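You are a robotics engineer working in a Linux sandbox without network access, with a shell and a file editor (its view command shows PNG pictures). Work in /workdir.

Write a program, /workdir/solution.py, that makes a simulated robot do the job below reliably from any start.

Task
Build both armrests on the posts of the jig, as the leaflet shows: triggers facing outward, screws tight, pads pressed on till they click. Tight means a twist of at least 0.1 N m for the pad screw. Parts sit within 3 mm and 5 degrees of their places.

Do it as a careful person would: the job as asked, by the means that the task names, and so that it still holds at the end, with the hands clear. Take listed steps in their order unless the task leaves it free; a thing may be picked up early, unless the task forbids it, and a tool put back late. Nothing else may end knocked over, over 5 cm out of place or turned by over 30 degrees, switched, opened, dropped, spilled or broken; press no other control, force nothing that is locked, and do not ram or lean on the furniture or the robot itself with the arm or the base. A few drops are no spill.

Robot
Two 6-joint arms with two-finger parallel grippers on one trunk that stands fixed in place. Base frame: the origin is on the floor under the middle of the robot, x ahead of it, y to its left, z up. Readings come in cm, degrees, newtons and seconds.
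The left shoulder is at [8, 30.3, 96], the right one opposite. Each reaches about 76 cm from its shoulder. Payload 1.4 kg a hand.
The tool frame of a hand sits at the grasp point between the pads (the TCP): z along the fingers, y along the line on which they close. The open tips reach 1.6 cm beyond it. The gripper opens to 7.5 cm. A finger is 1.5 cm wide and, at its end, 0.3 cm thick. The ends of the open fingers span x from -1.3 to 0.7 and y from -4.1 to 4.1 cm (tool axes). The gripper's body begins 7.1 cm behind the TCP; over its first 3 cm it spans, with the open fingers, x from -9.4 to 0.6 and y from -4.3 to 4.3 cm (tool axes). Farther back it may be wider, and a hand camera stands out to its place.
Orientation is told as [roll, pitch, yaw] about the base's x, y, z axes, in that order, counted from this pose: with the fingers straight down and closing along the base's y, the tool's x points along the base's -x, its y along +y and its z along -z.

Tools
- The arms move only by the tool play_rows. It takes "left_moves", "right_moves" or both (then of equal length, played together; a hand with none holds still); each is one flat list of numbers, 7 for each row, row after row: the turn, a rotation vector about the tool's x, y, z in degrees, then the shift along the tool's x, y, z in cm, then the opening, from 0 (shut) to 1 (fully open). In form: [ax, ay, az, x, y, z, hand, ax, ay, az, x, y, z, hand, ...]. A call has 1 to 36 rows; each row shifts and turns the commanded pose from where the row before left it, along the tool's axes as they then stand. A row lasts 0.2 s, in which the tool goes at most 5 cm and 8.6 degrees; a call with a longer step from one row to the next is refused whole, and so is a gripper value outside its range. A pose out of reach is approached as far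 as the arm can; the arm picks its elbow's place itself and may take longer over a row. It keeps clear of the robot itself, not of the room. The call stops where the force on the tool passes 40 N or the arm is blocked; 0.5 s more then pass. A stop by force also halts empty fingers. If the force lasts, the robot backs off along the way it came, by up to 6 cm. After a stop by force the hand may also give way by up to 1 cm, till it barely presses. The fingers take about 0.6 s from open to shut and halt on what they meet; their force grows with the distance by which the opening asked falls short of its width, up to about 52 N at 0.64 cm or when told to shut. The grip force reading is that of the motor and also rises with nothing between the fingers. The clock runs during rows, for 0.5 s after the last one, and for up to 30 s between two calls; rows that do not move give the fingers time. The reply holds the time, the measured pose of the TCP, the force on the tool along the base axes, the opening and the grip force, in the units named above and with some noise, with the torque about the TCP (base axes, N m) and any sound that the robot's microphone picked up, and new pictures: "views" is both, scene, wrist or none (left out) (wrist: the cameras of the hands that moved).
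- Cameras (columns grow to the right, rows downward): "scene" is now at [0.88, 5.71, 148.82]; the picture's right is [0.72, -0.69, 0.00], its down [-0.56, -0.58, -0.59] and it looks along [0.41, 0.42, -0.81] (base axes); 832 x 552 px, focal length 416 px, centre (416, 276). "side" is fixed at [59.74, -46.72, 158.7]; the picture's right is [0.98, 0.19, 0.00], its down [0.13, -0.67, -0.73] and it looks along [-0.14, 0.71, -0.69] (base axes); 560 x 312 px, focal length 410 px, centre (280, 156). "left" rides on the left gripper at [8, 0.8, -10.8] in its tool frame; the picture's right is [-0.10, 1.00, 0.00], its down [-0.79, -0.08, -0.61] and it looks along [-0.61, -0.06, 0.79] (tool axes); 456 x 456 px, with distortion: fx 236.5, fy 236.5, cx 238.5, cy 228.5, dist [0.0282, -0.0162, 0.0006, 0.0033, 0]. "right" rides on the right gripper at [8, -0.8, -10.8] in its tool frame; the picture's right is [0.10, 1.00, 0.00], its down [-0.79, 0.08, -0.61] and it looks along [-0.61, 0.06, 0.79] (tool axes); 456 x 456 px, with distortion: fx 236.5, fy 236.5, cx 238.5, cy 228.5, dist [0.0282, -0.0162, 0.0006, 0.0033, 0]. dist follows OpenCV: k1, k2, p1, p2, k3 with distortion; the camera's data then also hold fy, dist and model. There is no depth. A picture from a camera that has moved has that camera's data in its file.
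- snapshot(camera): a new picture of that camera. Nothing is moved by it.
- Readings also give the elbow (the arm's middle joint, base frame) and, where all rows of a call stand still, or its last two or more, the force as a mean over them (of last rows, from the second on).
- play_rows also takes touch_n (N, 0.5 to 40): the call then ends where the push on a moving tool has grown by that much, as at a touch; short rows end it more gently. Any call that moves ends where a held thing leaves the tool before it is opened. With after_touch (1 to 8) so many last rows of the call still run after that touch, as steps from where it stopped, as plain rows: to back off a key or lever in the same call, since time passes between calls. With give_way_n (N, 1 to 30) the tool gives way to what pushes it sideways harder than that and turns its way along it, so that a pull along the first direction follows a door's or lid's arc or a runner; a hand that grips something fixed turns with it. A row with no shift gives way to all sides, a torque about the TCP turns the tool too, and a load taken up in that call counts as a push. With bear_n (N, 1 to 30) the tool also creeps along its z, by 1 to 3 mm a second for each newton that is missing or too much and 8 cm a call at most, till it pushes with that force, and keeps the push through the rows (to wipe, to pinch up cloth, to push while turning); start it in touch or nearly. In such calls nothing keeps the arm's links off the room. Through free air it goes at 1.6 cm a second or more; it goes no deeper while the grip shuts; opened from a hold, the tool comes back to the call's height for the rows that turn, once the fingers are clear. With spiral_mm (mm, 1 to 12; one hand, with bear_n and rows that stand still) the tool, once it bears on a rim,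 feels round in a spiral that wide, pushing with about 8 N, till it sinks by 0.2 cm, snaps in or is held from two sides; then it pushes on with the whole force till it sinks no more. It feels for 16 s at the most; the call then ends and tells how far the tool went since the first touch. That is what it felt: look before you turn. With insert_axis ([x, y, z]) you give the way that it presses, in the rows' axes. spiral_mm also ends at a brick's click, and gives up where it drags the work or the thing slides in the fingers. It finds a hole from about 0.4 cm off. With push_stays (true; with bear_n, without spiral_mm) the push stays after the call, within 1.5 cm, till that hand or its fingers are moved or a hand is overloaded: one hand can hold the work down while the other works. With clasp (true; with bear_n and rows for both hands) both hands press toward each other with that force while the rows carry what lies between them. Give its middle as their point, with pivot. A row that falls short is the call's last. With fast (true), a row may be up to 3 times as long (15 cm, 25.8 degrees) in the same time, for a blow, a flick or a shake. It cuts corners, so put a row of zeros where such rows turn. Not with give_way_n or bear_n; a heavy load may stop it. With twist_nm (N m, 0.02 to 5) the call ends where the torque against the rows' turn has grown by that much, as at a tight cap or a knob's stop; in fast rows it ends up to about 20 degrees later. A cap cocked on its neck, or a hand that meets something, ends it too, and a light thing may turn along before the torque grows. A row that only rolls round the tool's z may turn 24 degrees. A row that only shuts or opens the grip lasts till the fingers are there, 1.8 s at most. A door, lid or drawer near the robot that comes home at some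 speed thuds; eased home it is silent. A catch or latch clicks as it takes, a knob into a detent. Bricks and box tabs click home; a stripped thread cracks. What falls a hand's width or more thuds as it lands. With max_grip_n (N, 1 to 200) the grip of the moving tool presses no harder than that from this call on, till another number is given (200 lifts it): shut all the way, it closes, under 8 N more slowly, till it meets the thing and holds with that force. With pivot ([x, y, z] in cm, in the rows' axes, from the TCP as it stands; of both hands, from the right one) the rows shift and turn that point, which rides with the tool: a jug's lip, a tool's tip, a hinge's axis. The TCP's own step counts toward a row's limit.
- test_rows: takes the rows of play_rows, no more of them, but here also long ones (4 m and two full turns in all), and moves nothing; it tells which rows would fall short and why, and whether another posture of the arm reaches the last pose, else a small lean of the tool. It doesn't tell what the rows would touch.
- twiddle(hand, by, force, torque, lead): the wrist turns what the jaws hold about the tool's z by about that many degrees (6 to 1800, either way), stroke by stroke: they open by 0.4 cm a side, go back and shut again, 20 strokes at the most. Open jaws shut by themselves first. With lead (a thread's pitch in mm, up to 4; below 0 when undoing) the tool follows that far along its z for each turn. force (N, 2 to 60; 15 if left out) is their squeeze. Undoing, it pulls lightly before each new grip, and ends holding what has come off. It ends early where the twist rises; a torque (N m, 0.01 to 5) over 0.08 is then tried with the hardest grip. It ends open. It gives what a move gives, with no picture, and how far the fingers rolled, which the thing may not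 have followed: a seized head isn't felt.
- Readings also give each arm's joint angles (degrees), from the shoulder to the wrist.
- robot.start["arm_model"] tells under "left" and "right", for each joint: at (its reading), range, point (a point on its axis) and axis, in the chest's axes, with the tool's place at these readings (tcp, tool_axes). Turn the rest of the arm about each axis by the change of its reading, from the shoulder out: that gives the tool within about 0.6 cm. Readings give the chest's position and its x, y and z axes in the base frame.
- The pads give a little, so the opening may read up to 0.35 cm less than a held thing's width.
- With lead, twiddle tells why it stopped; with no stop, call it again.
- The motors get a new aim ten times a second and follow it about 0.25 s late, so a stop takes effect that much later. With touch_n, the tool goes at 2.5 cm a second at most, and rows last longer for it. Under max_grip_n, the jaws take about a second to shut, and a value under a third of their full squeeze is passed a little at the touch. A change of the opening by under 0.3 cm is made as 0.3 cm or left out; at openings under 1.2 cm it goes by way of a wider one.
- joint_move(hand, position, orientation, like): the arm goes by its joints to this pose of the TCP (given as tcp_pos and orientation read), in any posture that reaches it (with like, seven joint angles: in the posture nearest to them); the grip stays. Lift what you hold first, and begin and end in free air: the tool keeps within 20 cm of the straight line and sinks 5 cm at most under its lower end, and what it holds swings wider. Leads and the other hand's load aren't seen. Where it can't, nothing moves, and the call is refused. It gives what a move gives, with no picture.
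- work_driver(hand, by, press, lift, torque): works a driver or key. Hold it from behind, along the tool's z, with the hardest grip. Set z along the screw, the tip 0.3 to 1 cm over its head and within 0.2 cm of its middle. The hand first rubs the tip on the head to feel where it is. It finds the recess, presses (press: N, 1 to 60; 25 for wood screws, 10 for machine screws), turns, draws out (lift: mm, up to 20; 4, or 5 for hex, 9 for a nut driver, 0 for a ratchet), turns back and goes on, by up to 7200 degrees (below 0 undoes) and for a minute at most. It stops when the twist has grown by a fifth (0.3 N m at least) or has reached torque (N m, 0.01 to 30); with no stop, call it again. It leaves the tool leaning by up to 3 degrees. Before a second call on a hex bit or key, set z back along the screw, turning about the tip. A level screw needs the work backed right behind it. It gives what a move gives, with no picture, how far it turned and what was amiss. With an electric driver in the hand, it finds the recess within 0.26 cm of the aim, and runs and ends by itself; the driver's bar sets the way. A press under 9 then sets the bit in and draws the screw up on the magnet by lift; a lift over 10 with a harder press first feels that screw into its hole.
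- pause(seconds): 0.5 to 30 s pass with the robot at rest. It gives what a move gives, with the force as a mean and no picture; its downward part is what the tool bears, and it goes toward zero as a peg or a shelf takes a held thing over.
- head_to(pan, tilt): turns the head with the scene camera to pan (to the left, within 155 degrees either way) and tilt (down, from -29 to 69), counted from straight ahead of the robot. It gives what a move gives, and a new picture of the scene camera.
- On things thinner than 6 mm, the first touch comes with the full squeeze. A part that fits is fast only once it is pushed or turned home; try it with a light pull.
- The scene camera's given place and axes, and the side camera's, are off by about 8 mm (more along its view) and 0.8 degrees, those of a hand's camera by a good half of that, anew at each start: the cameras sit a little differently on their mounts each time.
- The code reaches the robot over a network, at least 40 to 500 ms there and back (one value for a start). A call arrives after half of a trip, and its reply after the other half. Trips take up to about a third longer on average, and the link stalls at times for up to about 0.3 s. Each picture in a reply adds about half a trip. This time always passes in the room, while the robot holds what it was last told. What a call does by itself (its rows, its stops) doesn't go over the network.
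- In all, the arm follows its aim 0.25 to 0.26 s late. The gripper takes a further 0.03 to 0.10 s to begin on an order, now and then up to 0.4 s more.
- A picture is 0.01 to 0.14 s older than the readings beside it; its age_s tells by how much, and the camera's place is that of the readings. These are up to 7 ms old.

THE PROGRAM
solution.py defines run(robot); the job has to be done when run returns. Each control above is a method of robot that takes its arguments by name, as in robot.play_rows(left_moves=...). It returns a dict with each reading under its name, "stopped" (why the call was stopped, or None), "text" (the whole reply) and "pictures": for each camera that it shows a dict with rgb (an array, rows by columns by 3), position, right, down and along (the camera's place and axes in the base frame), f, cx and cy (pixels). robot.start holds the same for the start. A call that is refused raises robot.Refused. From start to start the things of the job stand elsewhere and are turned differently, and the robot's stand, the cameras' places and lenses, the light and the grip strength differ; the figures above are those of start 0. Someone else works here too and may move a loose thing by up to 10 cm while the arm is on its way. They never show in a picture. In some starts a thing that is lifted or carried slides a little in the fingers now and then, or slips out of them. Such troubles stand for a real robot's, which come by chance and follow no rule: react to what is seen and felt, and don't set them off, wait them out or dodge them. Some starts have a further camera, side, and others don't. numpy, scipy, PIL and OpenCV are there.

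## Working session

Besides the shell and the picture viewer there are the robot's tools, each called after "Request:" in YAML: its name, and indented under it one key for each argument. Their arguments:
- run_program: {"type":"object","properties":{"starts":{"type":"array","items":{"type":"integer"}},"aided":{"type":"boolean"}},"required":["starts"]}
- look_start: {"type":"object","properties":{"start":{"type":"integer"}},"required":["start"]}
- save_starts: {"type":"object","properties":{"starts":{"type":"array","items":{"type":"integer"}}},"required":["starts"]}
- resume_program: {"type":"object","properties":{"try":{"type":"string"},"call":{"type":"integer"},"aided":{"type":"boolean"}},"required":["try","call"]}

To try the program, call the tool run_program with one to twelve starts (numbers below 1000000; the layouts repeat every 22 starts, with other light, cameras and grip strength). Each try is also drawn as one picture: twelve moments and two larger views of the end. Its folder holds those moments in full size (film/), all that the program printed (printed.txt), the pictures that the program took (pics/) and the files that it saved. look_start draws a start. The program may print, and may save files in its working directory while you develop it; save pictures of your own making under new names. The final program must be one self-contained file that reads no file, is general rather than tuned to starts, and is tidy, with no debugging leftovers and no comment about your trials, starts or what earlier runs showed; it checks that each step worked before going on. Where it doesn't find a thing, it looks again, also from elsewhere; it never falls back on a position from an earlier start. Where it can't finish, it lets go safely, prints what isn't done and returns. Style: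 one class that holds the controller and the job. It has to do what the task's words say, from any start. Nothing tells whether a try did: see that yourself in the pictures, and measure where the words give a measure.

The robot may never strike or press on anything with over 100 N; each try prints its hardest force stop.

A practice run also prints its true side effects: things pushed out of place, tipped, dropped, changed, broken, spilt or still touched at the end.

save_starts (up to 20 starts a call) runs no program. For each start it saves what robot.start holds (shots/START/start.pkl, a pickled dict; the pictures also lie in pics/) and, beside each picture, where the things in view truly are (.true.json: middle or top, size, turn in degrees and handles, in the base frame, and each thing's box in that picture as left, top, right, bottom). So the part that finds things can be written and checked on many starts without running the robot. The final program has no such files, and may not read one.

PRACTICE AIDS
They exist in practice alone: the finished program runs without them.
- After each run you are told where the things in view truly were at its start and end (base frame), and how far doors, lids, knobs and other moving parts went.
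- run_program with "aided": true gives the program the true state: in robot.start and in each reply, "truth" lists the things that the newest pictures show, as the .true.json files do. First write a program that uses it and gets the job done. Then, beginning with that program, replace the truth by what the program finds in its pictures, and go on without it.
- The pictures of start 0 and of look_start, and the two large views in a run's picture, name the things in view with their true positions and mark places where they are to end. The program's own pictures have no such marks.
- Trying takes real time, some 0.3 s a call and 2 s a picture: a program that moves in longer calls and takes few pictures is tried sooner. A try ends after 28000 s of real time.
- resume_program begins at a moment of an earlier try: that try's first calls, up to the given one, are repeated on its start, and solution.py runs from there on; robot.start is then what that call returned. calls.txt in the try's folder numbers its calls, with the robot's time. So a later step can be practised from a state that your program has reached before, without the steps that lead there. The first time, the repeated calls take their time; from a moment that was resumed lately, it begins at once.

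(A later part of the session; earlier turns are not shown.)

```bash
cd /workdir; cat > knock.py <<'E'
from off2 import *
def show(run,lo,hi,cxy):
    L=pickle.load(open(f'runs/{run}/log.pkl','rb'));f=sorted(glob.glob(f'runs/{run}/state_0*.pkl'))[0];D=load(f)
    col=body('column',flat(*cxy));box=np.reshape(BOXES['column'],(-1,3,2));B=([inv(col.pose@shift(*b.mean(1))) for b in box],[(b[:,1]-b[:,0])/2 for b in box])
    for i in range(lo,hi+1):
        c,k,d,st=L[i]
        s=''
        for h,a in D.arms.items():
            if h+'_moves' in k:
                restore(D,L,i,[]);q0=L[i-1][3][h]['q'];q1=D.joints(a);T=forward(a.nominal,L[i-1][3][h]['aim']);Q=[q0]
                for r in np.reshape(k[h+'_moves'],(-1,7)):
                    T=T@from_step(np.r_[r[3:6],r[:3]]);Q.append(inverse(a.nominal,T)+a.offset)
                Q=np.array(Q+[q1]);Q=Q[np.isfinite(Q).all(1)];P=link_poses(a,Q)
                g={nm:box_gap(place_beads(p,sp),*B).min() for nm,p,sp in (('fore',P[1],ARM[1]),('wrist',P[2],ARM[2]),('palm',P[3],PALM),('finger',P[3],hand_beads(a.width)[:2*len(FINGER)]))}
                s+=' %s rows%d q=%s aim-read=%s low=%.1f '%(h,len(Q)-2,fmt(q1),fmt(st[h]['aim']-st[h]['read']),P[3][:,2,3].min())+' '.join('%s %.1f'%x for x in g.items() if x[1]<8)
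        print(i,c,s,d.get('stopped'),[ (np.round(t['centre'],1).tolist(),t.get('yaw'),t.get('tilt')) for t in d.get('truth',[]) or [] if t['name']=='arm column' and norm(np.array(t['centre'][:2])-cxy[:2])<15])
if __name__=='__main__':
    show('056_start17',38,42,(57,18,0));show('056_start18',33,37,(62,29,0));show('056_start26',46,50,(57,29,0));show('056_start20',28,33,(35,-24,0))
E
python3 knock.py; for r in "17 27 42" "18 28 37" "26 27 50" "20 26 33"; do set -- $r; awk -v a=$2 -v b=$3 '$1>=a && $1<=b' runs/056_start$1/notes.txt | cut -c1-330; echo; done
```

```text
38 play_rows  right rows31 q=[-115 12 72 62 90 -0.12] aim-read=[0.05 -0.12 -0.15 0.13 0.18 0.12] low=87.8  None [([58.3, 18.5, 78.2], 112.0, 0)]
39 play_rows  left rows36 q=[-0.66 35 106 2.84 53 -105] aim-read=[-115 -23 -34 59 37 106] low=83.8 palm 5.4 finger -0.5 None [([58.3, 18.5, 78.2], 112.0, 0)]
40 play_rows  left rows2 q=[-0.65 35 106 2.84 53 -105] aim-read=[-0.13 0.48 -0.34 0.21 0.26 -0.58] low=84.9 palm 6.1 finger -0.4 None [([58.3, 18.5, 78.2], 112.0, 0)]
41 play_rows  left rows11 q=[18 48 88 6.45 67 -111] aim-read=[-0.15 0.10 -0.54 0.26 0.05 -0.23] low=80.5 palm -0.1 finger -1.2 None [([64.3, 14.0, 76.4], 66.0, 83)]
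42 play_rows  left rows36 q=[-109 11 72 61 88 -5.20] aim-read=[127 37 16 -54 -21 -106] low=81.6 palm 0.9 finger -0.9 None [([64.3, 14.0, 76.4], 66.0, 83)]
33 play_rows  left rows13 q=[-90 1.56 116 39 78 81] aim-read=[-0.13 0.30 0.08 -0.29 0.01 0.08] low=82.8  None [([61.9, 29.3, 78.2], -139.0, 0)]
34 play_rows  left rows33 q=[14 76 30 47 83 93] aim-read=[0.17 1.31 -3.24 2.13 -0.08 -0.02] low=79.3 palm 3.1 finger 3.0 None [([61.9, 29.3, 78.2], -139.0, 0)]
35 play_rows  left rows22 q=[-21 17 123 53 97 76] aim-read=[-0.10 -0.06 1.23 -1.30 -0.14 0.26] low=80.1 palm 3.2 finger 3.0 None [([61.9, 29.3, 78.2], -139.0, 0)]
36 play_rows  left rows36 q=[14 63 50 46 100 -109] aim-read=[-35 -46 73 7.01 -3.42 186] low=81.0 palm 3.1 finger -1.2 None [([63.8, 29.2, 77.8], -158.0, 69)]
37 play_rows  left rows2 q=[14 63 50 46 100 -109] aim-read=[-0.07 0.78 -0.14 0.51 -0.25 0.34] low=82.6 palm 4.8 finger -0.7 None [([63.8, 29.2, 77.8], -158.0, 69)]
46 play_rows  right rows26 q=[-115 12 72 62 90 0.18] aim-read=[0.02 -0.05 -0.06 0.50 0.48 -0.18] low=82.8  None [([58.1, 27.5, 78.2], 154.0, 0)]
47 play_rows  left rows36 q=[12 64 46 48 89 -71] aim-read=[-127 -52 27 15 1.99 72] low=82.3 palm 4.2 finger 0.7 None [([58.1, 27.5, 78.2], 154.0, 0)]
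48 play_rows  left rows5 q=[12 64 45 48 89 -71] aim-read=[-0.17 1.01 -2.92 1.75 -0.49 0.17] low=82.3 palm 4.2 finger 0.7 None [([58.1, 27.5, 78.2], 154.0, 0)]
49 play_rows  left rows15 q=[-7.24 56 64 53 102 -62] aim-read=[0.56 0.24 -0.34 -0.03 0.01 0.24] low=80.3 palm 2.0 finger -0.4 None [([52.3, 29.5, 76.5], -139.0, 83)]
50 play_rows  left rows14 q=[-16 32 107 60 97 -71] aim-read=[-0.44 0.45 -0.16 0.01 -0.22 -0.21] low=80.9 palm 2.6 finger 1.1 None [([52.3, 29.5, 76.5], -139.0, 83)]
28 play_rows  right rows29 q=[-115 11 74 62 90 0.22] aim-read=[0.13 1.02 -1.51 0.47 0.17 -0.22] low=99.4  None [([34.9, -24.5, 78.2], 6.0, 0)]
29 head_to  None [([34.9, -24.5, 78.2], 6.0, 0)]
30 play_rows  right rows29 q=[-2.47 48 88 58 57 24] aim-read=[0.43 0.84 -0.74 0.02 -0.19 0.65] low=80.7 palm 4.3 finger 2.1 None [([34.9, -24.5, 78.2], 6.0, 0)]
31 play_rows  right rows12 q=[5.78 28 119 55 91 48] aim-read=[-0.06 -0.40 -0.20 0.08 0.33 -0.16] low=80.7 palm 1.6 finger -1.1 None [([24.9, -28.9, 76.7], -162.0, 102)]
32 play_rows  right rows12 q=[-19 20 127 58 102 65] aim-read=[-0.29 0.03 0.41 -0.30 0.07 -0.00] low=80.7 palm 1.6 finger -1.1 None [([23.6, -30.6, 76.5], -179.0, 98)]
33 play_rows  right rows15 q=[-4.70 30 99 42 81 36] aim-read=[0.16 -0.10 -0.29 0.17 -0.03 -0.22] low=81.6 palm 4.6 finger 0.9 None [([23.6, -30.6, 76.5], -179.0, 98)]
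27 stock [50 -3.09] [('pad', 37, -17, 0.78), ('pad', 47, 39, 0.76), ('col', 57, 18, 0.65), ('col', 59, -19, 0.44), ('pla', 36, 24, 0.74), ('pla', 55, -33, 0.62), ('tri', 35, 7, 0.71), ('tri', 33, -31, 0.69), ('scr', 38, -1, 0.38), ('scr', 47, 11, 0.37), ('scr', 42, -29, 0.37), ('scr', 44, -36, 0.18), ('scr', 63, 0, 0.16), ('spr'
29 stock [74 -5.79] [('spr', 63, 0, 0.57)]
30 stock [42 -54] []
33 stock [73 35] []
36 stock [67 -54] []
37 stock [61 -19] []
40 stock [61 19] []
41 stock [65 7.24] [('spr', 63, 0, 0.69)]

30 stock [44 34] [('pad', 64, 0, 0.63), ('col', 42, 55, 0.51), ('pla', 35, 58, 0.81), ('pla', 67, 19, 0.66), ('tri', 27, 40, 0.65), ('tri', 52, 13, 0.62), ('scr', 20, 34, 0.4), ('scr', 52, 6, 0.27), ('scr', 54, 47, 0.18), ('spr', 24, 49, 0.5), ('spr', 51, 22, 0.36), ('spr', 27, 82, 0.33), ('spr', 58, 55, 0.32), ('spr', 75, -7, 0
31 stock [38 56] [('pla', 35, 59, 0.82)]
32 stock [25 80] []
33 stock [18 70] [('pad', 18, 70, 0.83)]
34 stock [65 6.77] []
35 stock [31 35] [('tri', 26, 40, 0.71), ('scr', 19, 34, 0.61)]
37 stock [72 25] [('pla', 68, 19, 0.73), ('scr', 70, 29, 0.37)]

27 stock [55 3.22] [('pad', 41, 47, 0.74), ('pad', 46, -34, 0.65), ('pad', 60, -35, 0.39), ('col', 57, 29, 0.63), ('pla', 35, 21, 0.76), ('pla', 56, -24, 0.67), ('tri', 35, 6, 0.71), ('tri', 45, 16, 0.68), ('scr', 46, -8, 0.27), ('scr', 47, -19, 0.25), ('scr', 42, 21, 0.21), ('spr', 47, 29, 0.49), ('spr', 36, -10, 0.44), ('spr',
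28 stock [65 31] []
30 stock [72 -27] []
32 stock [45 13] [('tri', 45, 16, 0.76), ('scr', 42, 21, 0.58)]
34 stock [46 -23] [('pla', 56, -24, 0.66), ('scr', 46, -19, 0.6)]
35 stock [42 -39] []
36 stock [60 -31] [('col', 62, -34, 0.64)]
38 stock [47 29] [('col', 57, 29, 0.69), ('spr', 47, 29, 0.72)]
40 stock [36 -10] [('scr', 45, -9, 0.55), ('spr', 36, -10, 0.65)]
42 stock [35 21] [('pla', 34, 21, 0.79), ('tri', 45, 16, 0.76), ('scr', 42, 21, 0.62)]
42 clutter 0.08 1.40
44 stock [56 -24] [('pla', 56, -24, 0.79), ('scr', 46, -19, 0.6)]
44 clutter 0.06 6.50
45 stock [70 -41] []
48 stock [63 25] []
49 stock [51 49] [('pad', 41, 47, 0.5)]
50 stock [29 49] []

27   truth 
27 CHECKPOINT setup t=111 real=78
27   truth 
27 CHECKPOINT 0027 t=111 real=78
29 stock [51 -7.69] [('pad', 48, 40, 0.74), ('pad', 45, -44, 0.7), ('col', 35, -24, 0.62), ('col', 59, 16, 0.59), ('pla', 39, 17, 0.78), ('pla', 54, -28, 0.66), ('tri', 38, 4, 0.71), ('tri', 48, 6, 0.65), ('scr', 43, -20, 0.31), ('scr', 23, -22, 0.29), ('scr', 25, -29, 0.27), ('scr', 43, -25, 0.23), ('scr', 28, -22, 0.18), ('spr
30 stock [37 -17] [('scr', 42, -21, 0.56), ('spr', 36, -17, 0.5), ('spr', 27, -22, 0.39)]
31 stock [24 -22] [('scr', 23, -22, 0.54), ('spr', 27, -22, 0.55)]
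32 stock [25 -29] []
33 stock [43 -25] [('pla', 54, -28, 0.54), ('scr', 43, -21, 0.6), ('scr', 43, -25, 0.6)]
```

```bash
cd /workdir; python3 - <<'E'
from off2 import *
for r,calls in ((20,(44,54,73,109)),(32,(29,)),(22,(878,879))):
    L=pickle.load(open(f'runs/056_start{r}/log.pkl','rb'));D=load(sorted(glob.glob(f'runs/056_start{r}/state_0*.pkl'))[0])
    for i in calls:
        c,k,d,st=L[i]
        h='left' if 'left_moves' in k else 'right';a=D.arms[h]
        T=forward(a.nominal,L[i-1][3][h]['aim']);Q=[]
        for row in np.reshape(k[h+'_moves'],(-1,7)):
            T=T@from_step(np.r_[row[3:6],row[:3]]);Q.append(inverse(a.nominal,T))
        print(r,i,h,len(Q),'prev rows',len(L[i-1][1].get(h+'_moves',[]))//7,'from',fmt(L[i-1][3][h]['read']),'aim',fmt(L[i-1][3][h]['aim']),'to',fmt(Q[-1]),'got',fmt(st[h]['read']))
        print('   ',[l for l in d['text'].split('\n') if 'reach' in l or 'short' in l])
        print('    minroom',fmt(np.nanmin(np.array(Q),0)),fmt(np.nanmax(np.array(Q),0)))
E
```

```text
20 44 left 30 prev rows 0 from [-118 11 72 66 89 -0.71] aim [-118 11 72 66 89 -0.70] to [-4.68 71 31 79 96 -19] got [-7.66 12 73 87 95 -20]
    ['left hand out of reach, approached as far as the arm can: row 16 (row 16: joint 4 at its end (1 is at the shoulder); short by 1.2 cm and 3.0 degrees)']
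    minroom [-111 11 31 67 89 -20] [-4.46 72 72 89 96 -1.89]
20 54 left 34 prev rows 0 from [-119 11 73 65 88 -0.91] aim [-119 11 73 65 88 -0.96] to [-1.72 62 47 81 96 -54] got [-5.62 13 72 87 96 -53]
    ['left hand out of reach, approached as far as the arm can: row 21 (row 21: joint 4 at its end (1 is at the shoulder); short by 2.0 cm and 5.0 degrees)']
    minroom [-113 11 47 66 88 -54] [-1.50 63 73 89 97 -3.50]
20 73 left 26 prev rows 10 from [-14 33 101 53 91 23] aim [-14 33 100 53 91 22] to [-117 12 72 66 89 0.03] got [-14 12 74 88 91 22]
    ['left hand out of reach, approached as far as the arm can: row 7 (row 7: joint 4 at its end (1 is at the shoulder); short by 0.7 cm and 0.0 degrees)']
    minroom [-117 10 71 56 88 -0.28] [-14 25 111 89 91 22]
20 109 left 36 prev rows 0 from [-117 11 73 65 89 -0.31] aim [-118 11 73 65 89 -0.30] to [39 37 94 54 71 29] got [34 11 73 87 72 28]
    ['left hand out of reach, approached as far as the arm can: row 24 (row 24: joint 4 at its end (1 is at the shoulder); short by 2.9 cm and 4.0 degrees)']
    minroom [-111 11 72 54 71 0.92] [39 38 94 89 88 29]
32 29 right 23 prev rows 30 from [-2.10 70 34 72 80 28] aim [-2.04 69 35 72 80 29] to [33 62 47 85 94 41] got [-2.02 16 70 88 80 29]
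    ['right hand out of reach, approached as far as the arm can: row 8 (row 8: joint 4 at its end (1 is at the shoulder); short by 2.0 cm and 0.0 degrees)']
    minroom [-2.28 12 39 75 80 28] [34 62 71 90 95 41]
22 878 left 1 prev rows 11 from [3.97 53 48 22 134 31] aim [3.97 53 48 22 134 31] to [3.75 54 46 23 133 31] got [3.94 53 48 22 134 31]
    ['left hand out of reach, approached as far as the arm can: row 1 (row 1: the arm would meet the other arm; short by 0.4 cm and 0.0 degrees)']
    minroom [3.75 54 46 23 133 31] [3.75 54 46 23 133 31]
22 879 left 10 prev rows 1 from [3.94 53 48 22 134 31] aim [3.94 53 48 22 134 31] to [3.74 54 44 25 133 31] got [1.99 54 47 18 128 26]
    ['left hand out of reach, approached as far as the arm can: row 6 (row 6: the arm would meet the other arm; short by 1.7 cm and 4.0 degrees)']
    minroom [-3.04 50 43 2.93 115 17] [4.04 55 52 26 134 31]
```

```bash
cd /workdir; python3 - <<'E'
from off2 import *
r=22
L=pickle.load(open(f'runs/056_start{r}/log.pkl','rb'));D=load(sorted(glob.glob(f'runs/056_start{r}/state_0*.pkl'))[-1])
print([j['range'] for j in L[0][2]['arm_model']['left']['joints']] if 'joints' in L[0][2]['arm_model']['left'] else L[0][2]['arm_model']['left'].keys())
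a,b=D.arms['left'],D.arms['right']
for i in (870,872,874,875,876,877,878,879):
    restore(D,L,i,[]);A,B=D.outline(a,D.joints(a)),D.outline(b,D.joints(b));G=norm(A[:,None,:3]-B[:,:3])-A[:,None,3]-B[:,3]
    an,bn=D.outline(a.nominal,L[i][3]['left']['aim']),D.outline(b.nominal,L[i][3]['right']['aim']);Gn=norm(an[:,None,:3]-bn[:,:3])-an[:,None,3]-bn[:,3]
    print(i,L[i][0],list(L[i][1])[:1],fmt(G.min()),np.unravel_index(G.argmin(),G.shape),fmt(Gn.min()),fmt(D.joints(a)),fmt(D.joints(b)))
E
awk '$1>=690' runs/056_start22/notes.txt | grep -v -E "settle|probe " | cut -c1-170 | head -90
```

```text
dict_keys(['at', 'range', 'point', 'axis', 'slides', 'tcp', 'tool_axes'])
870 snapshot ['camera'] 4.09 (np.int64(16), np.int64(14)) 3.52 [-14 -4.44 125 -1.40 106 7.15] [57 54 51 14 70 -95]
872 play_rows ['left_moves'] 3.05 (np.int64(20), np.int64(17)) 2.58 [-14 -6.36 118 8.69 106 7.31] [57 54 51 14 70 -95]
874 play_rows ['left_moves'] -0.75 (np.int64(5), np.int64(12)) -0.58 [4.51 54 47 20 133 27] [57 54 51 14 70 -95]
875 snapshot ['camera'] -0.75 (np.int64(5), np.int64(12)) 0.09 [4.51 54 47 20 133 27] [57 54 51 14 70 -95]
876 snapshot ['camera'] -0.75 (np.int64(5), np.int64(12)) 0.09 [4.51 54 47 20 133 27] [57 54 51 14 70 -95]
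877 play_rows ['left_moves'] -1.01 (np.int64(5), np.int64(12)) -0.70 [4.86 54 48 20 133 27] [57 54 51 14 70 -95]
878 play_rows ['left_moves'] -1.01 (np.int64(5), np.int64(12)) -0.69 [4.86 54 48 20 133 27] [57 54 51 14 70 -95]
879 play_rows ['left_moves'] 0.04 (np.int64(5), np.int64(12)) -0.53 [3.04 54 47 16 128 23] [57 54 51 14 70 -95]
690 gripped [-0.00 0.02 0.01 0.09 -0.36 -0.21] 0.96 28.20
696 measured [22 0.95 4.00 1.00 0.00 0.00 26 0.54] [0.03 0.01 -0.08 0.85 0.05 -0.02] [0.04 0.02 0.02 0.14 0.17 0.47] [-0.07 -0.10 0.10 -0.08 -0.26 0.10] [-0.03 0.02 -0.02
701 measured [22 0.77 4.00 0.25 0.00 0.00 26 0.54] [0.01 0.00 -0.07 -0.69 -0.14 -0.06] [-0.02 0.07 0.04 -0.04 -0.03 -0.03] [0.10 0.00 -0.04 -0.05 0.07 0.07] [-0.03 0.03 -
701 hover [0.10 0.18 1.95] [-0.83 -0.12 -0.67]
707 measured [22 0.91 6.00 0.83 0.00 0.00 27 0.59] [-0.19 0.01 -0.08 0.70 1.09 0.05] [0.02 -0.07 0.00 0.07 0.06 -0.03] [-0.02 0.03 0.01 0.03 -0.00 -0.02] [-0.03 0.03 -0.0
707 hover [0.08 -0.26 1.60] [0.48 1.67 -2.02]
713 measured [22 0.95 5.00 0.80 0.00 0.00 26 0.46] [0.12 -0.01 -0.09 -0.63 -1.58 -0.05] [-0.04 0.04 0.03 -0.06 -0.01 -0.05] [0.00 -0.04 -0.01 -0.05 0.01 0.05] [-0.03 0.03
713 hover [0.06 0.22 1.87] [-0.57 -0.87 -1.31]
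718 measured [22 0.95 5.00 0.20 0.00 0.00 27 0.48] [-0.01 0.00 -0.09 1.29 -0.27 -0.04] [0.00 0.00 -0.01 -0.05 -0.02 0.16] [0.02 0.02 0.00 0.04 -0.04 0.02] [-0.03 0.03 -0.
718 hover [0.02 0.05 1.75] [1.19 -0.78 -2.25]
722 probed [-0.17 -0.04 1.22]
727 measured [22 1.00 5.00 1.00 0.00 0.00 27 0.48] [-0.16 0.00 -0.11 0.30 0.14 -0.04] [-0.01 0.03 0.05 -0.10 0.05 -0.12] [0.01 -0.01 -0.01 0.02 0.05 -0.01] [-0.02 0.03 -0
727 hover [0.05 -0.04 1.75] [0.15 -0.07 -2.12]
731 measured [22 0.91 5.00 0.80 0.00 0.00 27 0.52] [0.04 0.00 -0.10 0.02 -0.40 -0.05] [0.01 -0.04 -0.03 0.12 -0.01 -0.09] [-0.01 0.01 0.01 0.01 -0.01 -0.03] [-0.03 0.02 -
731 hover [0.15 0.11 1.82] [-0.34 -0.82 -1.95]
732 probed [0.11 0.16 1.49]
737 measured [22 1.00 5.00 0.60 0.00 0.00 24 0.54] [0.02 0.00 -0.09 -1.06 -0.38 -0.09] [-0.02 0.03 -0.01 -0.03 -0.08 0.05] [-0.04 -0.06 0.04 -0.16 -0.22 0.10] [-0.02 0.03
742 measured [22 0.95 3.00 0.67 0.00 0.00 24 0.50] [0.01 0.01 -0.07 -0.03 0.18 -0.02] [0.01 0.01 0.02 -0.03 0.02 0.04] [0.02 -0.05 0.00 -0.04 -0.02 0.02] [-0.02 0.03 -0.0
742 hover [0.02 0.07 1.68] [-0.09 -0.60 -2.78]
746 measured [22 0.91 5.00 1.00 0.00 0.00 22 0.32] [-0.03 -0.01 -0.09 0.53 -0.27 -0.01] [-0.00 -0.03 -0.01 0.01 -0.00 -0.10] [-0.01 0.03 -0.01 -0.00 -0.04 0.03] [-0.02 0.
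746 hover [0.11 -0.01 1.63] [0.34 -0.65 -3.07]
747 probed [-0.07 -0.14 0.74]
747 down [-0.07 -0.14 0.74]
751 inspected [23 0.78 8.00 0.62] [-0.07 0.02 0.26 -1.49 3.60 -0.36]
751 INSERTED screw 0.74 [0.13 0.94]
751   truth col(43.5 42.1 81.7 y135 t0) tri(42.6 43.1 85.1 y135 t0) spr(43.5 42.1 85.8 y172 t0) pla(43.4 42.0 86.4 y-45 t0) col(53.4 32.2 81.7 y-46 t0) tri(54.4 31.2 85.1
751 CHECKPOINT 0751 t=2015 real=1923
754 driver 4.48 [156 0.85 214 0.95] [-0.03 -0.18 0.04 -0.06 0.03 0.42] [0.22 0.00 0.11 -0.17 -0.05 0.36]
758 gripped [0.10 0.01 0.08 -0.16 -0.11 0.08] 4.18
759   drawn 1 [0.14 -0.11 2.12 -0.31 -0.43 -0.06] [2.4, -0.2, -5.2]
760   drawn 2 [0.13 -0.07 3.09 -0.33 -0.47 0.08] [0.6, -0.1, -3.4]
761   drawn 3 [0.15 -0.09 3.61 -0.19 -0.33 0.07] [1.5, -0.1, -3.7]
762   drawn 4 [0.17 -0.13 5.04 -0.36 -0.52 -0.00] [5.7, -0.9, -2.4]
763   drawn 5 [0.19 -0.15 5.40 -0.33 -0.50 0.01] [3.9, -0.6, -4.2]
764   drawn 6 [0.58 -0.60 8.14 -1.47 -1.40 0.29] [-0.5, -0.3, -3.3]
765   drawn 7 [0.35 -0.39 8.35 -0.94 -0.91 0.11] [-1.1, 0.7, -3.9]
766   drawn 8 [0.37 -0.34 9.07 -0.84 -0.97 0.18] [6.8, -1.3, -3.0]
771 measured [179 0.98 135 0.98 0.00 0.00 38 0.89] [0.35 0.02 0.37 -0.66 -0.38 -0.12] [0.19 -0.00 -0.09 0.17 0.10 0.20] [-0.03 0.01 0.14 -0.22 -0.41 -0.11] [0.03 0.05 -0.
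778 measured [177 0.97 142 0.96 0.00 0.00 36 0.81] [-0.01 -0.00 0.03 -0.10 -0.24 -0.05] [0.04 -0.02 -0.05 -0.11 0.06 -0.18] [-0.10 -0.05 0.07 -0.17 0.24 -0.08] [0.04 0.05
778 hover [-0.09 0.04 1.25] [-0.12 -0.08 0.52]
781 measured [179 0.96 142 0.99 0.00 0.00 36 0.78] [-0.01 0.00 0.02 0.11 0.01 0.06] [0.02 0.02 -0.02 -0.04 -0.02 0.03] [-0.02 -0.01 -0.00 -0.03 0.02 -0.02] [0.04 0.05 -0.
781 hover [0.05 -0.05 1.25] [0.04 -0.05 0.61]
785 measured [178 0.96 135 0.96 0.00 0.00 35 0.77] [-0.00 0.00 0.00 -0.10 -0.11 -0.06] [0.02 0.01 -0.03 0.13 0.07 -0.05] [-0.03 -0.01 0.01 -0.05 0.05 -0.05] [0.04 0.06 -0
785 bit [0.01 -0.01 0.57]
788   run 11.50 [0.19 0.20 -0.06] 0.01 [2.3, 0.5, 6.4]
789   run 11.50 [0.23 0.24 -0.19] -0.01 [2.8, 0.6, 6.3]
790   run 11.50 [0.24 0.28 -0.31] 0.03 [3.3, 1.4, 6.3]
791   run 11.50 [0.23 0.32 -0.43] 0.16 [2.4, 1.5, 4.0]
792   run 11.50 [0.22 0.31 -0.44] 0.13 [3.1, 0.2, 5.1]
793   run 11.50 [0.20 0.31 -0.44] 0.14 [3.0, -0.3, 5.5]
794   run 11.50 [0.19 0.29 -0.45] 0.16 [2.9, 1.6, 4.7]
795   run 11.50 [0.17 0.29 -0.45] 0.17 [2.1, 0.8, 5.0]
799 measured [177 0.96 125 0.94 0.00 0.00 31 0.81] [0.03 0.00 -0.08 -0.26 -0.08 -0.33] [-0.09 0.02 0.11 0.25 -0.18 -0.12] [-0.03 0.04 -0.04 0.10 0.07 -0.05] [0.01 0.03 -0
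799 run False [-0.01 -0.06 -0.21] [0.01, -0.09, -0.01]
800   out [0.09 0.47 1.65]
804 measured [178 0.96 157 0.90 0.00 0.00 37 0.73] [-0.02 0.01 0.06 0.03 0.56 -0.09] [0.25 0.26 0.08 0.57 0.28 -0.13] [0.13 0.00 -0.01 -0.15 -0.14 0.07] [-0.02 0.03 -0.05
811 measured [178 0.94 154 0.88 0.00 0.00 37 0.76] [0.01 0.00 -0.04 0.07 0.18 0.05] [0.06 0.03 0.03 0.32 0.03 0.15] [-0.02 0.07 0.03 0.01 -0.13 -0.05] [0.01 0.06 -0.04 0.
811 hover [0.03 0.07 1.26] [-0.11 -0.17 -0.46]
815 measured [178 0.94 157 0.92 0.00 0.00 36 0.81] [-0.02 -0.01 0.03 0.20 -0.35 0.16] [-0.09 -0.26 -0.17 -0.39 -0.21 0.49] [-0.01 -0.07 0.08 -0.21 0.03 -0.01] [0.01 0.04 
815 hover [-0.11 -0.03 1.47] [0.77 -0.99 -0.70]
818 measured [178 0.94 156 0.92 0.00 0.00 36 0.78] [0.01 0.00 -0.02 -0.15 0.30 -0.10] [0.07 0.23 0.19 0.32 0.22 -0.43] [-0.00 0.05 -0.10 0.16 0.11 0.08] [-0.01 0.03 -0.05
818 hover [0.11 -0.08 1.33] [-0.45 -0.33 0.49]
824 measured [178 0.94 156 0.94 0.00 0.00 37 0.76] [-0.01 -0.00 0.01 0.02 -0.05 0.05] [-0.02 0.06 -0.01 0.11 0.00 -0.07] [-0.01 0.01 0.00 0.09 -0.14 -0.02] [0.01 0.05 -0.
824 hover [-0.16 -0.11 1.39] [-0.20 -0.53 -1.12]
827 measured [178 0.90 151 0.93 0.00 0.00 36 0.72] [0.01 0.01 -0.01 -0.10 -0.03 -0.14] [0.01 0.03 0.07 0.01 0.09 -0.10] [0.01 -0.02 0.00 -0.07 0.05 0.00] [-0.01 0.04 -0.0
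827 bit [-0.02 0.03 0.35]
830   run 11.50 [0.67 0.85 -0.72] -0.04 [1.1, 0.2, 6.4]
831   run 11.50 [0.88 0.78 -0.76] -0.02 [0.9, 0.2, 7.0]
832   run 11.50 [0.94 0.74 -0.75] -0.07 [1.8, 0.9, 6.8]
833   run 11.50 [0.93 0.68 -0.74] -0.01 [1.6, 0.7, 6.3]
834   run 11.50 [0.95 0.67 -0.74] -0.01 [1.1, 2.2, 5.7]
838 measured [180 0.95 142 0.88 0.00 0.00 32 0.84] [-0.04 -0.01 -0.03 0.16 -0.48 0.28] [-0.09 -0.04 -0.07 -0.09 -0.07 -0.26] [-0.03 0.03 0.01 -0.00 0.02 -0.04] [0.00 0.02
838 run False [0.89 0.20 -0.38] [0.02, -0.07, -0.02]
839   out [1.21 0.55 1.51]
843 measured [180 0.94 162 0.94 0.00 0.00 37 0.76] [0.00 -0.00 -0.00 0.07 -0.12 -0.02] [0.20 -0.05 -0.09 0.05 0.02 0.42] [0.10 0.11 0.13 -0.51 -0.02 0.15] [-0.00 0.00 -0.
850 measured [180 0.96 159 0.89 0.00 0.00 39 0.82] [-0.01 0.00 0.02 0.06 0.35 0.01] [0.05 0.20 0.15 0.55 0.16 -0.31] [0.03 -0.03 -0.08 0.25 -0.11 0.02] [-0.00 -0.00 -0.02
850 hover [0.09 0.07 1.11] [-0.51 0.50 -0.74]
854 measured [179 0.97 159 0.91 0.00 0.00 38 0.71] [0.00 0.00 -0.01 -0.09 -0.07 -0.09] [-0.01 0.09 0.03 0.16 0.09 -0.02] [-0.01 0.01 -0.00 0.02 0.01 -0.02] [0.03 -0.01 0.
854 hover [-0.05 -0.08 1.18] [-0.51 0.24 -1.69]
858 measured [181 0.97 155 0.94 0.00 0.00 36 0.81] [0.00 0.00 -0.02 0.02 0.11 0.02] [0.05 0.01 0.05 0.15 0.11 -0.06] [0.02 -0.01 -0.00 -0.03 -0.07 0.02] [0.02 -0.00 0.02 
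858 bit [0.02 0.02 0.30]
861   run 11.50 [0.73 0.30 -0.35] -0.04 [0.9, 0.4, 6.8]
862   run 11.50 [1.01 0.58 -0.78] -0.05 [1.6, 0.8, 6.9]
863   run 11.50 [1.06 0.52 -0.76] 0.02 [0.4, 0.9, 7.4]
864   run 11.50 [1.08 0.45 -0.76] -0.04 [1.1, 1.1, 6.7]
865   run 11.50 [1.14 0.41 -0.77] -0.04 [0.8, 0.8, 5.5]
866   run 11.50 [1.17 0.40 -0.77] -0.03 [0.9, 0.0, 6.8]
870 measured [180 0.93 147 0.95 0.00 0.00 32 0.78] [0.01 -0.01 -0.03 0.30 -0.29 0.28] [-0.13 0.00 -0.02 0.09 0.04 -0.27] [-0.03 -0.02 0.00 0.02 0.07 -0.05] [0.02 0.02 0.0
870 run False [1.14 0.09 -0.38] [0.01, -0.04, 0.0]
871   out [1.15 0.31 1.56]
```

```bash
cd /workdir; python3 - <<'E'
from off2 import *
for r in (22,7,15,21,32):
    L=pickle.load(open(f'runs/056_start{r}/log.pkl','rb'))
    out=[];on=False
    for i,(c,k,d,st) in enumerate(L):
        h=[h for h in st if st[h]['held']=='driver']
        if not h: continue
        h=h[0]
        hs=[l for l in d['text'].split('\n') if 'heard' in l]
        if c=='pause' or hs: out.append('%d:%.2f%s'%(i,d[h+'_moment'][2],hs or ''))
    print(r,' '.join(out))
E
grep -E " run (True|False)|bit \[" runs/056_start{7,15,21,32}/notes.txt | cut -c1-120; ls runs/056_start22; tail -c 600 runs/056_start22/printed.txt
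```

```text
22 788:0.01 789:-0.01 790:0.03 791:0.16 792:0.13 793:0.14 794:0.16 795:0.17 830:-0.04 831:-0.02 832:-0.07 833:-0.01 834:-0.01 861:-0.04 862:-0.05 863:0.02 864:-0.04 865:-0.04 866:-0.03
7 691:0.05 692:-0.05 693:0.00 694:0.00 695:-0.02 696:0.02 697:0.19 698:0.26 699:0.40 700:0.39 701:0.29 702:0.54['heard: click'] 723:0.05 724:0.02 725:-0.01 726:0.02 727:0.00 728:0.01 729:-0.02 730:0.08 731:0.15 732:0.15 733:0.25 734:0.19 753:-0.03 754:-0.01 755:-0.01 756:0.00 757:0.01 778:0.21 779:0.34 780:0.27 781:0.60 782:0.65 805:-0.03 806:0.05 807:0.26 808:0.44['heard: click'] 831:-0.01 832:0.02 833:0.00 834:-0.01 835:-0.02 836:0.12 837:0.23 838:0.29 839:0.61 840:0.52['heard: click']
15 860:0.04 861:0.02 862:0.05 863:0.04 864:0.49 865:0.43['heard: click'] 894:0.05 895:0.04 896:0.07 897:0.05 898:0.15 899:0.19 900:0.35 901:0.64 902:0.31['heard: click'] 922:0.04 923:0.00 924:0.00 925:0.11 926:0.43['heard: click'] 946:0.00 947:0.02 948:0.02 949:0.07 950:0.14 951:0.38 952:0.35['heard: click']
21 882:-0.01 883:0.03 884:0.01 885:0.01 886:0.00 887:0.03 888:0.31 889:0.59 890:0.44['heard: click'] 912:-0.02 913:0.00 914:0.00 915:0.02 916:0.01 917:-0.01 918:0.13 919:0.31 920:0.38 921:0.23 968:-0.02 969:0.00 970:-0.01 971:-0.03 972:0.01 973:0.01 974:0.07 975:0.12 976:0.14 977:0.18 978:0.18 979:0.16 998:0.16 999:0.14 1000:0.18 1001:0.24 1002:0.24
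32 872:0.00 873:0.02 874:-0.05 875:0.60['heard: click'] 908:0.02 909:0.02 910:0.03 911:0.00 912:0.06 913:0.16 914:0.18 915:0.16 916:0.35 917:0.39 940:-0.03 941:-0.06 942:-0.05 943:-0.03 944:-0.01 945:0.02 946:0.10 947:0.18 948:0.24 949:0.31 972:0.06 973:0.04 974:0.03 975:0.02 976:0.08 977:0.12 978:0.24 979:0.56 980:0.54['heard: click']
runs/056_start7/notes.txt:688 bit [0.05 0.08 0.66]
runs/056_start7/notes.txt:706 run True [-0.11 0.07 -0.14] [0.09, -0.1, 0.01]
runs/056_start7/notes.txt:720 bit [0.02 -0.02 0.61]
runs/056_start7/notes.txt:738 run False [0.07 -0.03 -0.16] [0.09, -0.02, -0.02]
runs/056_start7/notes.txt:750 bit [-0.06 0.08 0.49]
runs/056_start7/notes.txt:761 run False [-0.12 0.20 0.03] [0.02, -0.03, -0.03]
runs/056_start7/notes.txt:775 bit [-0.05 0.16 0.17]
runs/056_start7/notes.txt:786 run True [0.02 0.08 -0.18] [-0.04, -0.01, -0.04]
runs/056_start7/notes.txt:802 bit [-0.02 0.02 0.64]
runs/056_start7/notes.txt:812 run True [0.01 0.10 -0.10] [0.0, -0.04, -0.02]
runs/056_start7/notes.txt:828 bit [0.01 0.04 0.49]
runs/056_start7/notes.txt:844 run True [-0.03 0.01 -0.15] [0.01, -0.03, 0.01]
runs/056_start15/notes.txt:857 bit [-0.06 -0.12 0.54]
runs/056_start15/notes.txt:869 run True [-0.06 -0.13 -0.19] [0.01, -0.08, -0.03]
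runs/056_start15/notes.txt:891 bit [0.04 -0.02 0.53]
runs/056_start15/notes.txt:906 run True [0.06 -0.03 -0.19] [0.0, 0.02, 0.0]
runs/056_start15/notes.txt:919 bit [0.02 0.03 0.58]
runs/056_start15/notes.txt:930 run True [0.03 0.10 -0.15] [0.01, -0.07, -0.02]
runs/056_start15/notes.txt:943 bit [0.01 0.01 0.53]
runs/056_start21/notes.txt:879 bit [-0.03 0.02 0.59]
runs/056_start21/notes.txt:894 run True [-0.09 0.12 -0.09] [-0.02, 0.09, -0.02]
runs/056_start21/notes.txt:909 bit [-0.00 0.03 0.55]
runs/056_start21/notes.txt:925 run True [0.05 0.03 -0.22] [-0.03, -0.01, 0.03]
runs/056_start21/notes.txt:943 bit [0.14 0.10 0.72]
runs/056_start21/notes.txt:954 bit [0.17 0.10 0.73]
runs/056_start21/notes.txt:965 bit [0.00 -0.05 0.59]
runs/056_start21/notes.txt:983 run False [0.09 -0.10 -0.14] [0.03, -0.08, -0.04]
runs/056_start21/notes.txt:995 bit [-0.12 -0.09 0.09]
runs/056_start21/notes.txt:1006 run False [-0.02 -0.00 -0.13] [-0.03, -0.07, 0.0]
runs/056_start21/notes.txt:1024 bit [0.12 -0.18 0.25]
runs/056_start32/notes.txt:869 bit [0.06 -0.00 0.57]
runs/056_start32/notes.txt:879 run True [-0.00 -0.01 -0.16] [0.05, -0.05, 0.02]
runs/056_start32/notes.txt:904 bit [0.05 0.11 0.74]
runs/056_start32/notes.txt:921 run True [-0.10 -0.02 -0.18] [0.06, -0.07, 0.01]
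runs/056_start32/notes.txt:937 bit [-0.00 0.01 0.52]
runs/056_start32/notes.txt:953 run True [0.07 0.04 -0.20] [0.03, -0.06, 0.0]
runs/056_start32/notes.txt:969 bit [-0.07 0.05 0.55]
runs/056_start32/notes.txt:984 run True [-0.01 -0.01 -0.19] [-0.06, 0.01, -0.07]
calls.txt
film
film.png
log.pkl
notes.txt
o069_clutter_0.jpg
o070_clutter_0.jpg
o073_pre-grasp_0.jpg
o089_pre-grasp_0.jpg
o100_measured_0.jpg
o100_measured_1.jpg
o107_measured_0.jpg
o107_measured_1.jpg
o111_measured_0.jpg
o111_measured_1.jpg
o122_inspected_0.jpg
o122_inspected_1.jpg
o132_pre-grasp_0.jpg
o148_pre-grasp_0.jpg
o158_measured_0.jpg
o158_measured_1.jpg
o162_measured_0.jpg
o162_measured_1.jpg
o173_inspected_0.jpg
o173_inspected_1.jpg
o177_pre-grasp_0.jpg
o189_measured_0.jpg
o189_measured_1.jpg
o193_measured_0.jpg
o193_measured_1.jpg
o199_measured_0.jpg
o199_measured_1.jpg
o205_measured_0.jpg
o205_measured_1.jpg
o211_measured_0.jpg
o211_measured_1.jpg
o214_measured_0.jpg
o214_measured_1.jpg
o221_measured_0.jpg
o221_measured_1.jpg
o226_inspected_0.jpg
o226_inspected_1.jpg
o230_pre-grasp_0.jpg
o241_measured_0.jpg
o241_measured_1.jpg
o245_measured_0.jpg
o245_measured_1.jpg
o251_measured_0.jpg
o251_measured_1.jpg
o256_measured_0.jpg
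o256_measured_1.jpg
o266_measured_0.jpg
o266_measured_1.jpg
o272_measured_0.jpg
o272_measured_1.jpg
o276_measured_0.jpg
o276_measured_1.jpg
o283_inspected_0.jpg
o283_inspected_1.jpg
o287_pre-grasp_0.jpg
o297_measured_0.jpg
o297_measured_1.jpg
o301_measured_0.jpg
o301_measured_1.jpg
o306_measured_0.jpg
o306_measured_1.jpg
o312_measured_0.jpg
o312_measured_1.jpg
o315_measured_0.jpg
o315_measured_1.jpg
o323_inspected_0.jpg
o323_inspected_1.jpg
o327_pre-grasp_0.jpg
o338_measured_0.jpg
o338_measured_1.jpg
o344_measured_0.jpg
o344_measured_1.jpg
o349_measured_0.jpg
o349_measured_1.jpg
o354_inspected_0.jpg
o354_inspected_1.jpg
o357_clutter_0.jpg
o358_pre-grasp_0.jpg
o394_pre-grasp_0.jpg
o412_pre-grasp_0.jpg
o422_measured_0.jpg
o422_measured_1.jpg
o426_measured_0.jpg
o426_measured_1.jpg
o432_measured_0.jpg
o432_measured_1.jpg
o436_inspected_0.jpg
o436_inspected_1.jpg
o441_pre-grasp_0.jpg
o452_measured_0.jpg
o452_measured_1.jpg
o458_measured_0.jpg
o458_measured_1.jpg
o463_measured_0.jpg
o463_measured_1.jpg
o470_measured_0.jpg
o470_measured_1.jpg
o476_measured_0.jpg
o476_measured_1.jpg
o480_inspected_0.jpg
o480_inspected_1.jpg
o484_pre-grasp_0.jpg
o497_pre-grasp_0.jpg
o510_pre-grasp_0.jpg
o526_pre-grasp_0.jpg
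o537_measured_0.jpg
o537_measured_1.jpg
o541_measured_0.jpg
o541_measured_1.jpg
o549_measured_0.jpg
o549_measured_1.jpg
o555_measured_0.jpg
o555_measured_1.jpg
o558_measured_0.jpg
o558_measured_1.jpg
o562_measured_0.jpg
o562_measured_1.jpg
o565_measured_0.jpg
o565_measured_1.jpg
o569_measured_0.jpg
o569_measured_1.jpg
o575_measured_0.jpg
o575_measured_1.jpg
o578_measured_0.jpg
o578_measured_1.jpg
o583_measured_0.jpg
o583_measured_1.jpg
o586_measured_0.jpg
o586_measured_1.jpg
o591_measured_0.jpg
o591_measured_1.jpg
o597_measured_0.jpg
o597_measured_1.jpg
o600_measured_0.jpg
o600_measured_1.jpg
o606_measured_0.jpg
o606_measured_1.jpg
o609_measured_0.jpg
o609_measured_1.jpg
o614_inspected_0.jpg
o614_inspected_1.jpg
o618_pre-grasp_0.jpg
o634_measured_0.jpg
o634_measured_1.jpg
o639_measured_0.jpg
o639_measured_1.jpg
o646_inspected_0.jpg
o646_inspected_1.jpg
o650_pre-grasp_0.jpg
o669_measured_0.jpg
o669_measured_1.jpg
o674_measured_0.jpg
o674_measured_1.jpg
o680_inspected_0.jpg
o680_inspected_1.jpg
o684_pre-grasp_0.jpg
o696_measured_0.jpg
o696_measured_1.jpg
o701_measured_0.jpg
o701_measured_1.jpg
o707_measured_0.jpg
o707_measured_1.jpg
o713_measured_0.jpg
o713_measured_1.jpg
o718_measured_0.jpg
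o718_measured_1.jpg
o727_measured_0.jpg
o727_measured_1.jpg
o731_measured_0.jpg
o731_measured_1.jpg
o737_measured_0.jpg
o737_measured_1.jpg
o742_measured_0.jpg
o742_measured_1.jpg
o746_measured_0.jpg
o746_measured_1.jpg
o751_inspected_0.jpg
o751_inspected_1.jpg
o754_driver_0.jpg
o771_measured_0.jpg
o771_measured_1.jpg
o778_measured_0.jpg
o778_measured_1.jpg
o781_measured_0.jpg
o781_measured_1.jpg
o785_measured_0.jpg
o785_measured_1.jpg
o799_measured_0.jpg
o799_measured_1.jpg
o804_measured_0.jpg
o804_measured_1.jpg
o811_measured_0.jpg
o811_measured_1.jpg
o815_measured_0.jpg
o815_measured_1.jpg
o818_measured_0.jpg
o818_measured_1.jpg
o824_measured_0.jpg
o824_measured_1.jpg
o827_measured_0.jpg
o827_measured_1.jpg
o838_measured_0.jpg
o838_measured_1.jpg
o843_measured_0.jpg
o843_measured_1.jpg
o850_measured_0.jpg
o850_measured_1.jpg
o854_measured_0.jpg
o854_measured_1.jpg
o858_measured_0.jpg
o858_measured_1.jpg
o870_measured_0.jpg
o870_measured_1.jpg
o876_measured_0.jpg
o876_measured_1.jpg
pics
printed.txt
solution.py
state_0026.pkl
state_0070.pkl
state_0122.pkl
state_0146.pkl
state_0173.pkl
state_0226.pkl
state_0283.pkl
state_0323.pkl
state_0354.pkl
state_0392.pkl
state_0410.pkl
state_0436.pkl
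state_0480.pkl
state_0495.pkl
state_0508.pkl
state_0524.pkl
state_0614.pkl
state_0646.pkl
state_0680.pkl
state_0751.pkl
state_0871.pkl
state_0878.pkl
state_0879.pkl
state_0880.pkl
state_inventory.pkl
state_setup.pkl
Setback while trying to tighten the screws: a screw does not come tight
Setback while trying to tighten the screws: the left arm was stopped: out of reach
Setback while trying to tighten the screws: the left arm was stopped: out of reach
Setback while trying to tighten the screws: the left arm was stopped: out of reach
```

```bash
cd /workdir; grep -E " run |bit \[" runs/056_start7/notes.txt | cut -c1-75 | sed -n 1,52p; grep -E " run |bit \[" runs/056_start21/notes.txt | cut -c1-75 | tail -25; awk '$1>=900 && $1<=908' runs/056_start32/notes.txt | cut -c1-200; grep -i -n -E "driver|twist|torque|push" start0/*.txt 2>/dev/null | head
```

```text
688 bit [0.05 0.08 0.66]
691   run 11.50 [-0.19 0.42 -0.08] 0.05 [4.3, 3.0, 5.5]
692   run 11.50 [-0.21 0.47 -0.17] -0.05 [3.7, 2.0, 4.2]
693   run 11.50 [-0.20 0.47 -0.24] 0.00 [3.8, 2.7, 5.1]
694   run 11.50 [-0.23 0.49 -0.32] 0.00 [4.0, -0.2, 3.1]
695   run 11.50 [-0.24 0.47 -0.37] -0.02 [3.7, 0.8, 3.5]
696   run 11.50 [-0.25 0.49 -0.42] 0.02 [3.2, 1.7, 4.5]
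697   run 11.50 [-0.27 0.46 -0.45] 0.19 [3.3, 1.5, 4.8]
698   run 11.50 [-0.29 0.46 -0.46] 0.26 [2.2, 0.7, 5.1]
699   run 11.50 [-0.33 0.48 -0.51] 0.40 [2.6, 0.0, 5.7]
700   run 11.50 [-0.35 0.47 -0.51] 0.39 [1.8, 0.9, 4.9]
701   run 11.50 [-0.37 0.46 -0.50] 0.29 [2.1, 0.8, 5.7]
702   run 11.50 [-0.37 0.44 -0.49] 0.54 [2.9, 0.4, 5.7]
706 run True [-0.11 0.07 -0.14] [0.09, -0.1, 0.01]
720 bit [0.02 -0.02 0.61]
723   run 11.50 [-0.14 0.40 -0.11] 0.05 [1.7, 1.7, 5.4]
724   run 11.50 [-0.13 0.40 -0.18] 0.02 [1.8, 1.4, 5.4]
725   run 11.50 [-0.13 0.41 -0.25] -0.01 [1.8, 2.9, 5.3]
726   run 11.50 [-0.17 0.41 -0.30] 0.02 [2.6, 1.5, 4.1]
727   run 11.50 [-0.17 0.40 -0.39] 0.00 [2.8, 2.3, 4.1]
728   run 11.50 [-0.18 0.40 -0.48] 0.01 [2.1, 2.1, 4.3]
729   run 11.50 [-0.18 0.39 -0.53] -0.02 [2.9, 1.6, 4.3]
730   run 11.50 [-0.18 0.38 -0.57] 0.08 [2.2, 1.6, 4.5]
731   run 11.50 [-0.12 0.38 -0.57] 0.15 [4.1, 1.4, 5.7]
732   run 11.50 [-0.14 0.38 -0.59] 0.15 [3.5, 2.2, 5.7]
733   run 11.50 [-0.10 0.36 -0.59] 0.25 [4.0, 2.1, 4.6]
734   run 11.50 [-0.09 0.36 -0.58] 0.19 [4.0, 2.6, 5.0]
738 run False [0.07 -0.03 -0.16] [0.09, -0.02, -0.02]
750 bit [-0.06 0.08 0.49]
753   run 11.50 [-0.34 0.58 -0.44] -0.03 [3.5, 1.0, 8.9]
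754   run 11.50 [-0.34 0.58 -0.44] -0.01 [3.5, 0.9, 8.8]
755   run 11.50 [-0.34 0.58 -0.44] -0.01 [2.1, 1.1, 7.6]
756   run 11.50 [-0.34 0.58 -0.44] 0.00 [2.6, 1.0, 8.8]
757   run 11.50 [-0.33 0.57 -0.44] 0.01 [1.6, 1.3, 8.7]
761 run False [-0.12 0.20 0.03] [0.02, -0.03, -0.03]
775 bit [-0.05 0.16 0.17]
778   run 11.50 [-0.12 0.38 -0.62] 0.21 [3.5, 1.9, 4.0]
779   run 11.50 [-0.06 0.37 -0.61] 0.34 [3.1, 0.4, 4.1]
780   run 11.50 [-0.09 0.36 -0.63] 0.27 [1.4, 1.5, 5.6]
781   run 11.50 [-0.07 0.37 -0.64] 0.60 [3.0, -0.1, 6.1]
782   run 11.50 [-0.07 0.36 -0.63] 0.65 [3.7, 0.2, 5.6]
786 run True [0.02 0.08 -0.18] [-0.04, -0.01, -0.04]
802 bit [-0.02 0.02 0.64]
805   run 11.50 [0.11 -0.17 -0.16] -0.03 [1.4, 0.4, 6.9]
806   run 11.50 [0.12 -0.18 -0.36] 0.05 [0.5, 1.6, 6.6]
807   run 11.50 [0.13 -0.23 -0.53] 0.26 [0.5, -0.2, 6.9]
808   run 11.50 [0.12 -0.26 -0.54] 0.44 [0.6, -0.7, 9.1]
812 run True [0.01 0.10 -0.10] [0.0, -0.04, -0.02]
828 bit [0.01 0.04 0.49]
831   run 11.50 [0.21 -0.34 -0.20] -0.01 [1.8, 0.5, 5.8]
832   run 11.50 [0.21 -0.35 -0.29] 0.02 [3.3, 0.6, 5.7]
833   run 11.50 [0.21 -0.36 -0.37] 0.00 [3.2, 1.0, 4.7]
925 run True [0.05 0.03 -0.22] [-0.03, -0.01, 0.03]
943 bit [0.14 0.10 0.72]
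954 bit [0.17 0.10 0.73]
965 bit [0.00 -0.05 0.59]
968   run 11.50 [0.09 -0.53 -0.29] -0.02 [2.8, -1.2, 5.7]
969   run 11.50 [0.09 -0.57 -0.38] 0.00 [3.4, -0.8, 5.0]
970   run 11.50 [0.10 -0.56 -0.44] -0.01 [4.6, -1.7, 5.1]
971   run 11.50 [0.08 -0.60 -0.52] -0.03 [3.3, -1.1, 5.4]
972   run 11.50 [0.09 -0.59 -0.58] 0.01 [3.4, -1.2, 4.7]
973   run 11.50 [0.08 -0.60 -0.64] 0.01 [3.8, -1.6, 4.1]
974   run 11.50 [0.07 -0.61 -0.69] 0.07 [3.3, -1.8, 4.5]
975   run 11.50 [0.10 -0.60 -0.71] 0.12 [3.2, -1.6, 6.5]
976   run 11.50 [0.13 -0.61 -0.71] 0.14 [2.9, -0.7, 4.6]
977   run 11.50 [0.14 -0.60 -0.73] 0.18 [2.5, -1.0, 5.0]
978   run 11.50 [0.14 -0.60 -0.74] 0.18 [2.4, -1.6, 5.6]
979   run 11.50 [0.16 -0.61 -0.74] 0.16 [2.9, -1.2, 5.4]
983 run False [0.09 -0.10 -0.14] [0.03, -0.08, -0.04]
995 bit [-0.12 -0.09 0.09]
998   run 11.50 [-0.05 -0.45 -0.73] 0.16 [2.2, -1.7, 5.3]
999   run 11.50 [-0.02 -0.44 -0.74] 0.14 [1.5, -1.9, 4.5]
1000   run 11.50 [0.01 -0.43 -0.74] 0.18 [2.5, -1.6, 4.9]
1001   run 11.50 [0.05 -0.45 -0.74] 0.24 [2.3, -1.1, 4.6]
1002   run 11.50 [0.04 -0.44 -0.75] 0.24 [2.1, -0.8, 5.8]
1006 run False [-0.02 -0.00 -0.13] [-0.03, -0.07, 0.0]
1024 bit [0.12 -0.18 0.25]
900   probe 0.75 0.32 0 [0.05 0.14] 0.85
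901   probe 0.75 0.47 0.20 [-0.10 0.15] 0.85
902   probe 0.75 0.48 0.40 [-0.39 0.15] 0.85
904 measured [187 0.94 221 0.86 77 0.82 0.00 0.00] [0.04 -0.01 -0.08 -0.18 0.04 -0.05] [-0.01 0.05 0.07 -0.03 -0.00 0.06] [0.03 -0.03 -0.04 -0.05 -0.05 0.02] [-0.01 -0.00 -0.03 0.06 -0.20 -0.79]
904 bit [0.05 0.11 0.74]
906 !! stopped stopped in row 2 (right hand): the arm was blocked; the commanded pose is now the measured one []
908   run 10.50 [-0.30 0.29 -0.07] 0.02 [-1.4, -0.6, 4.5]
```

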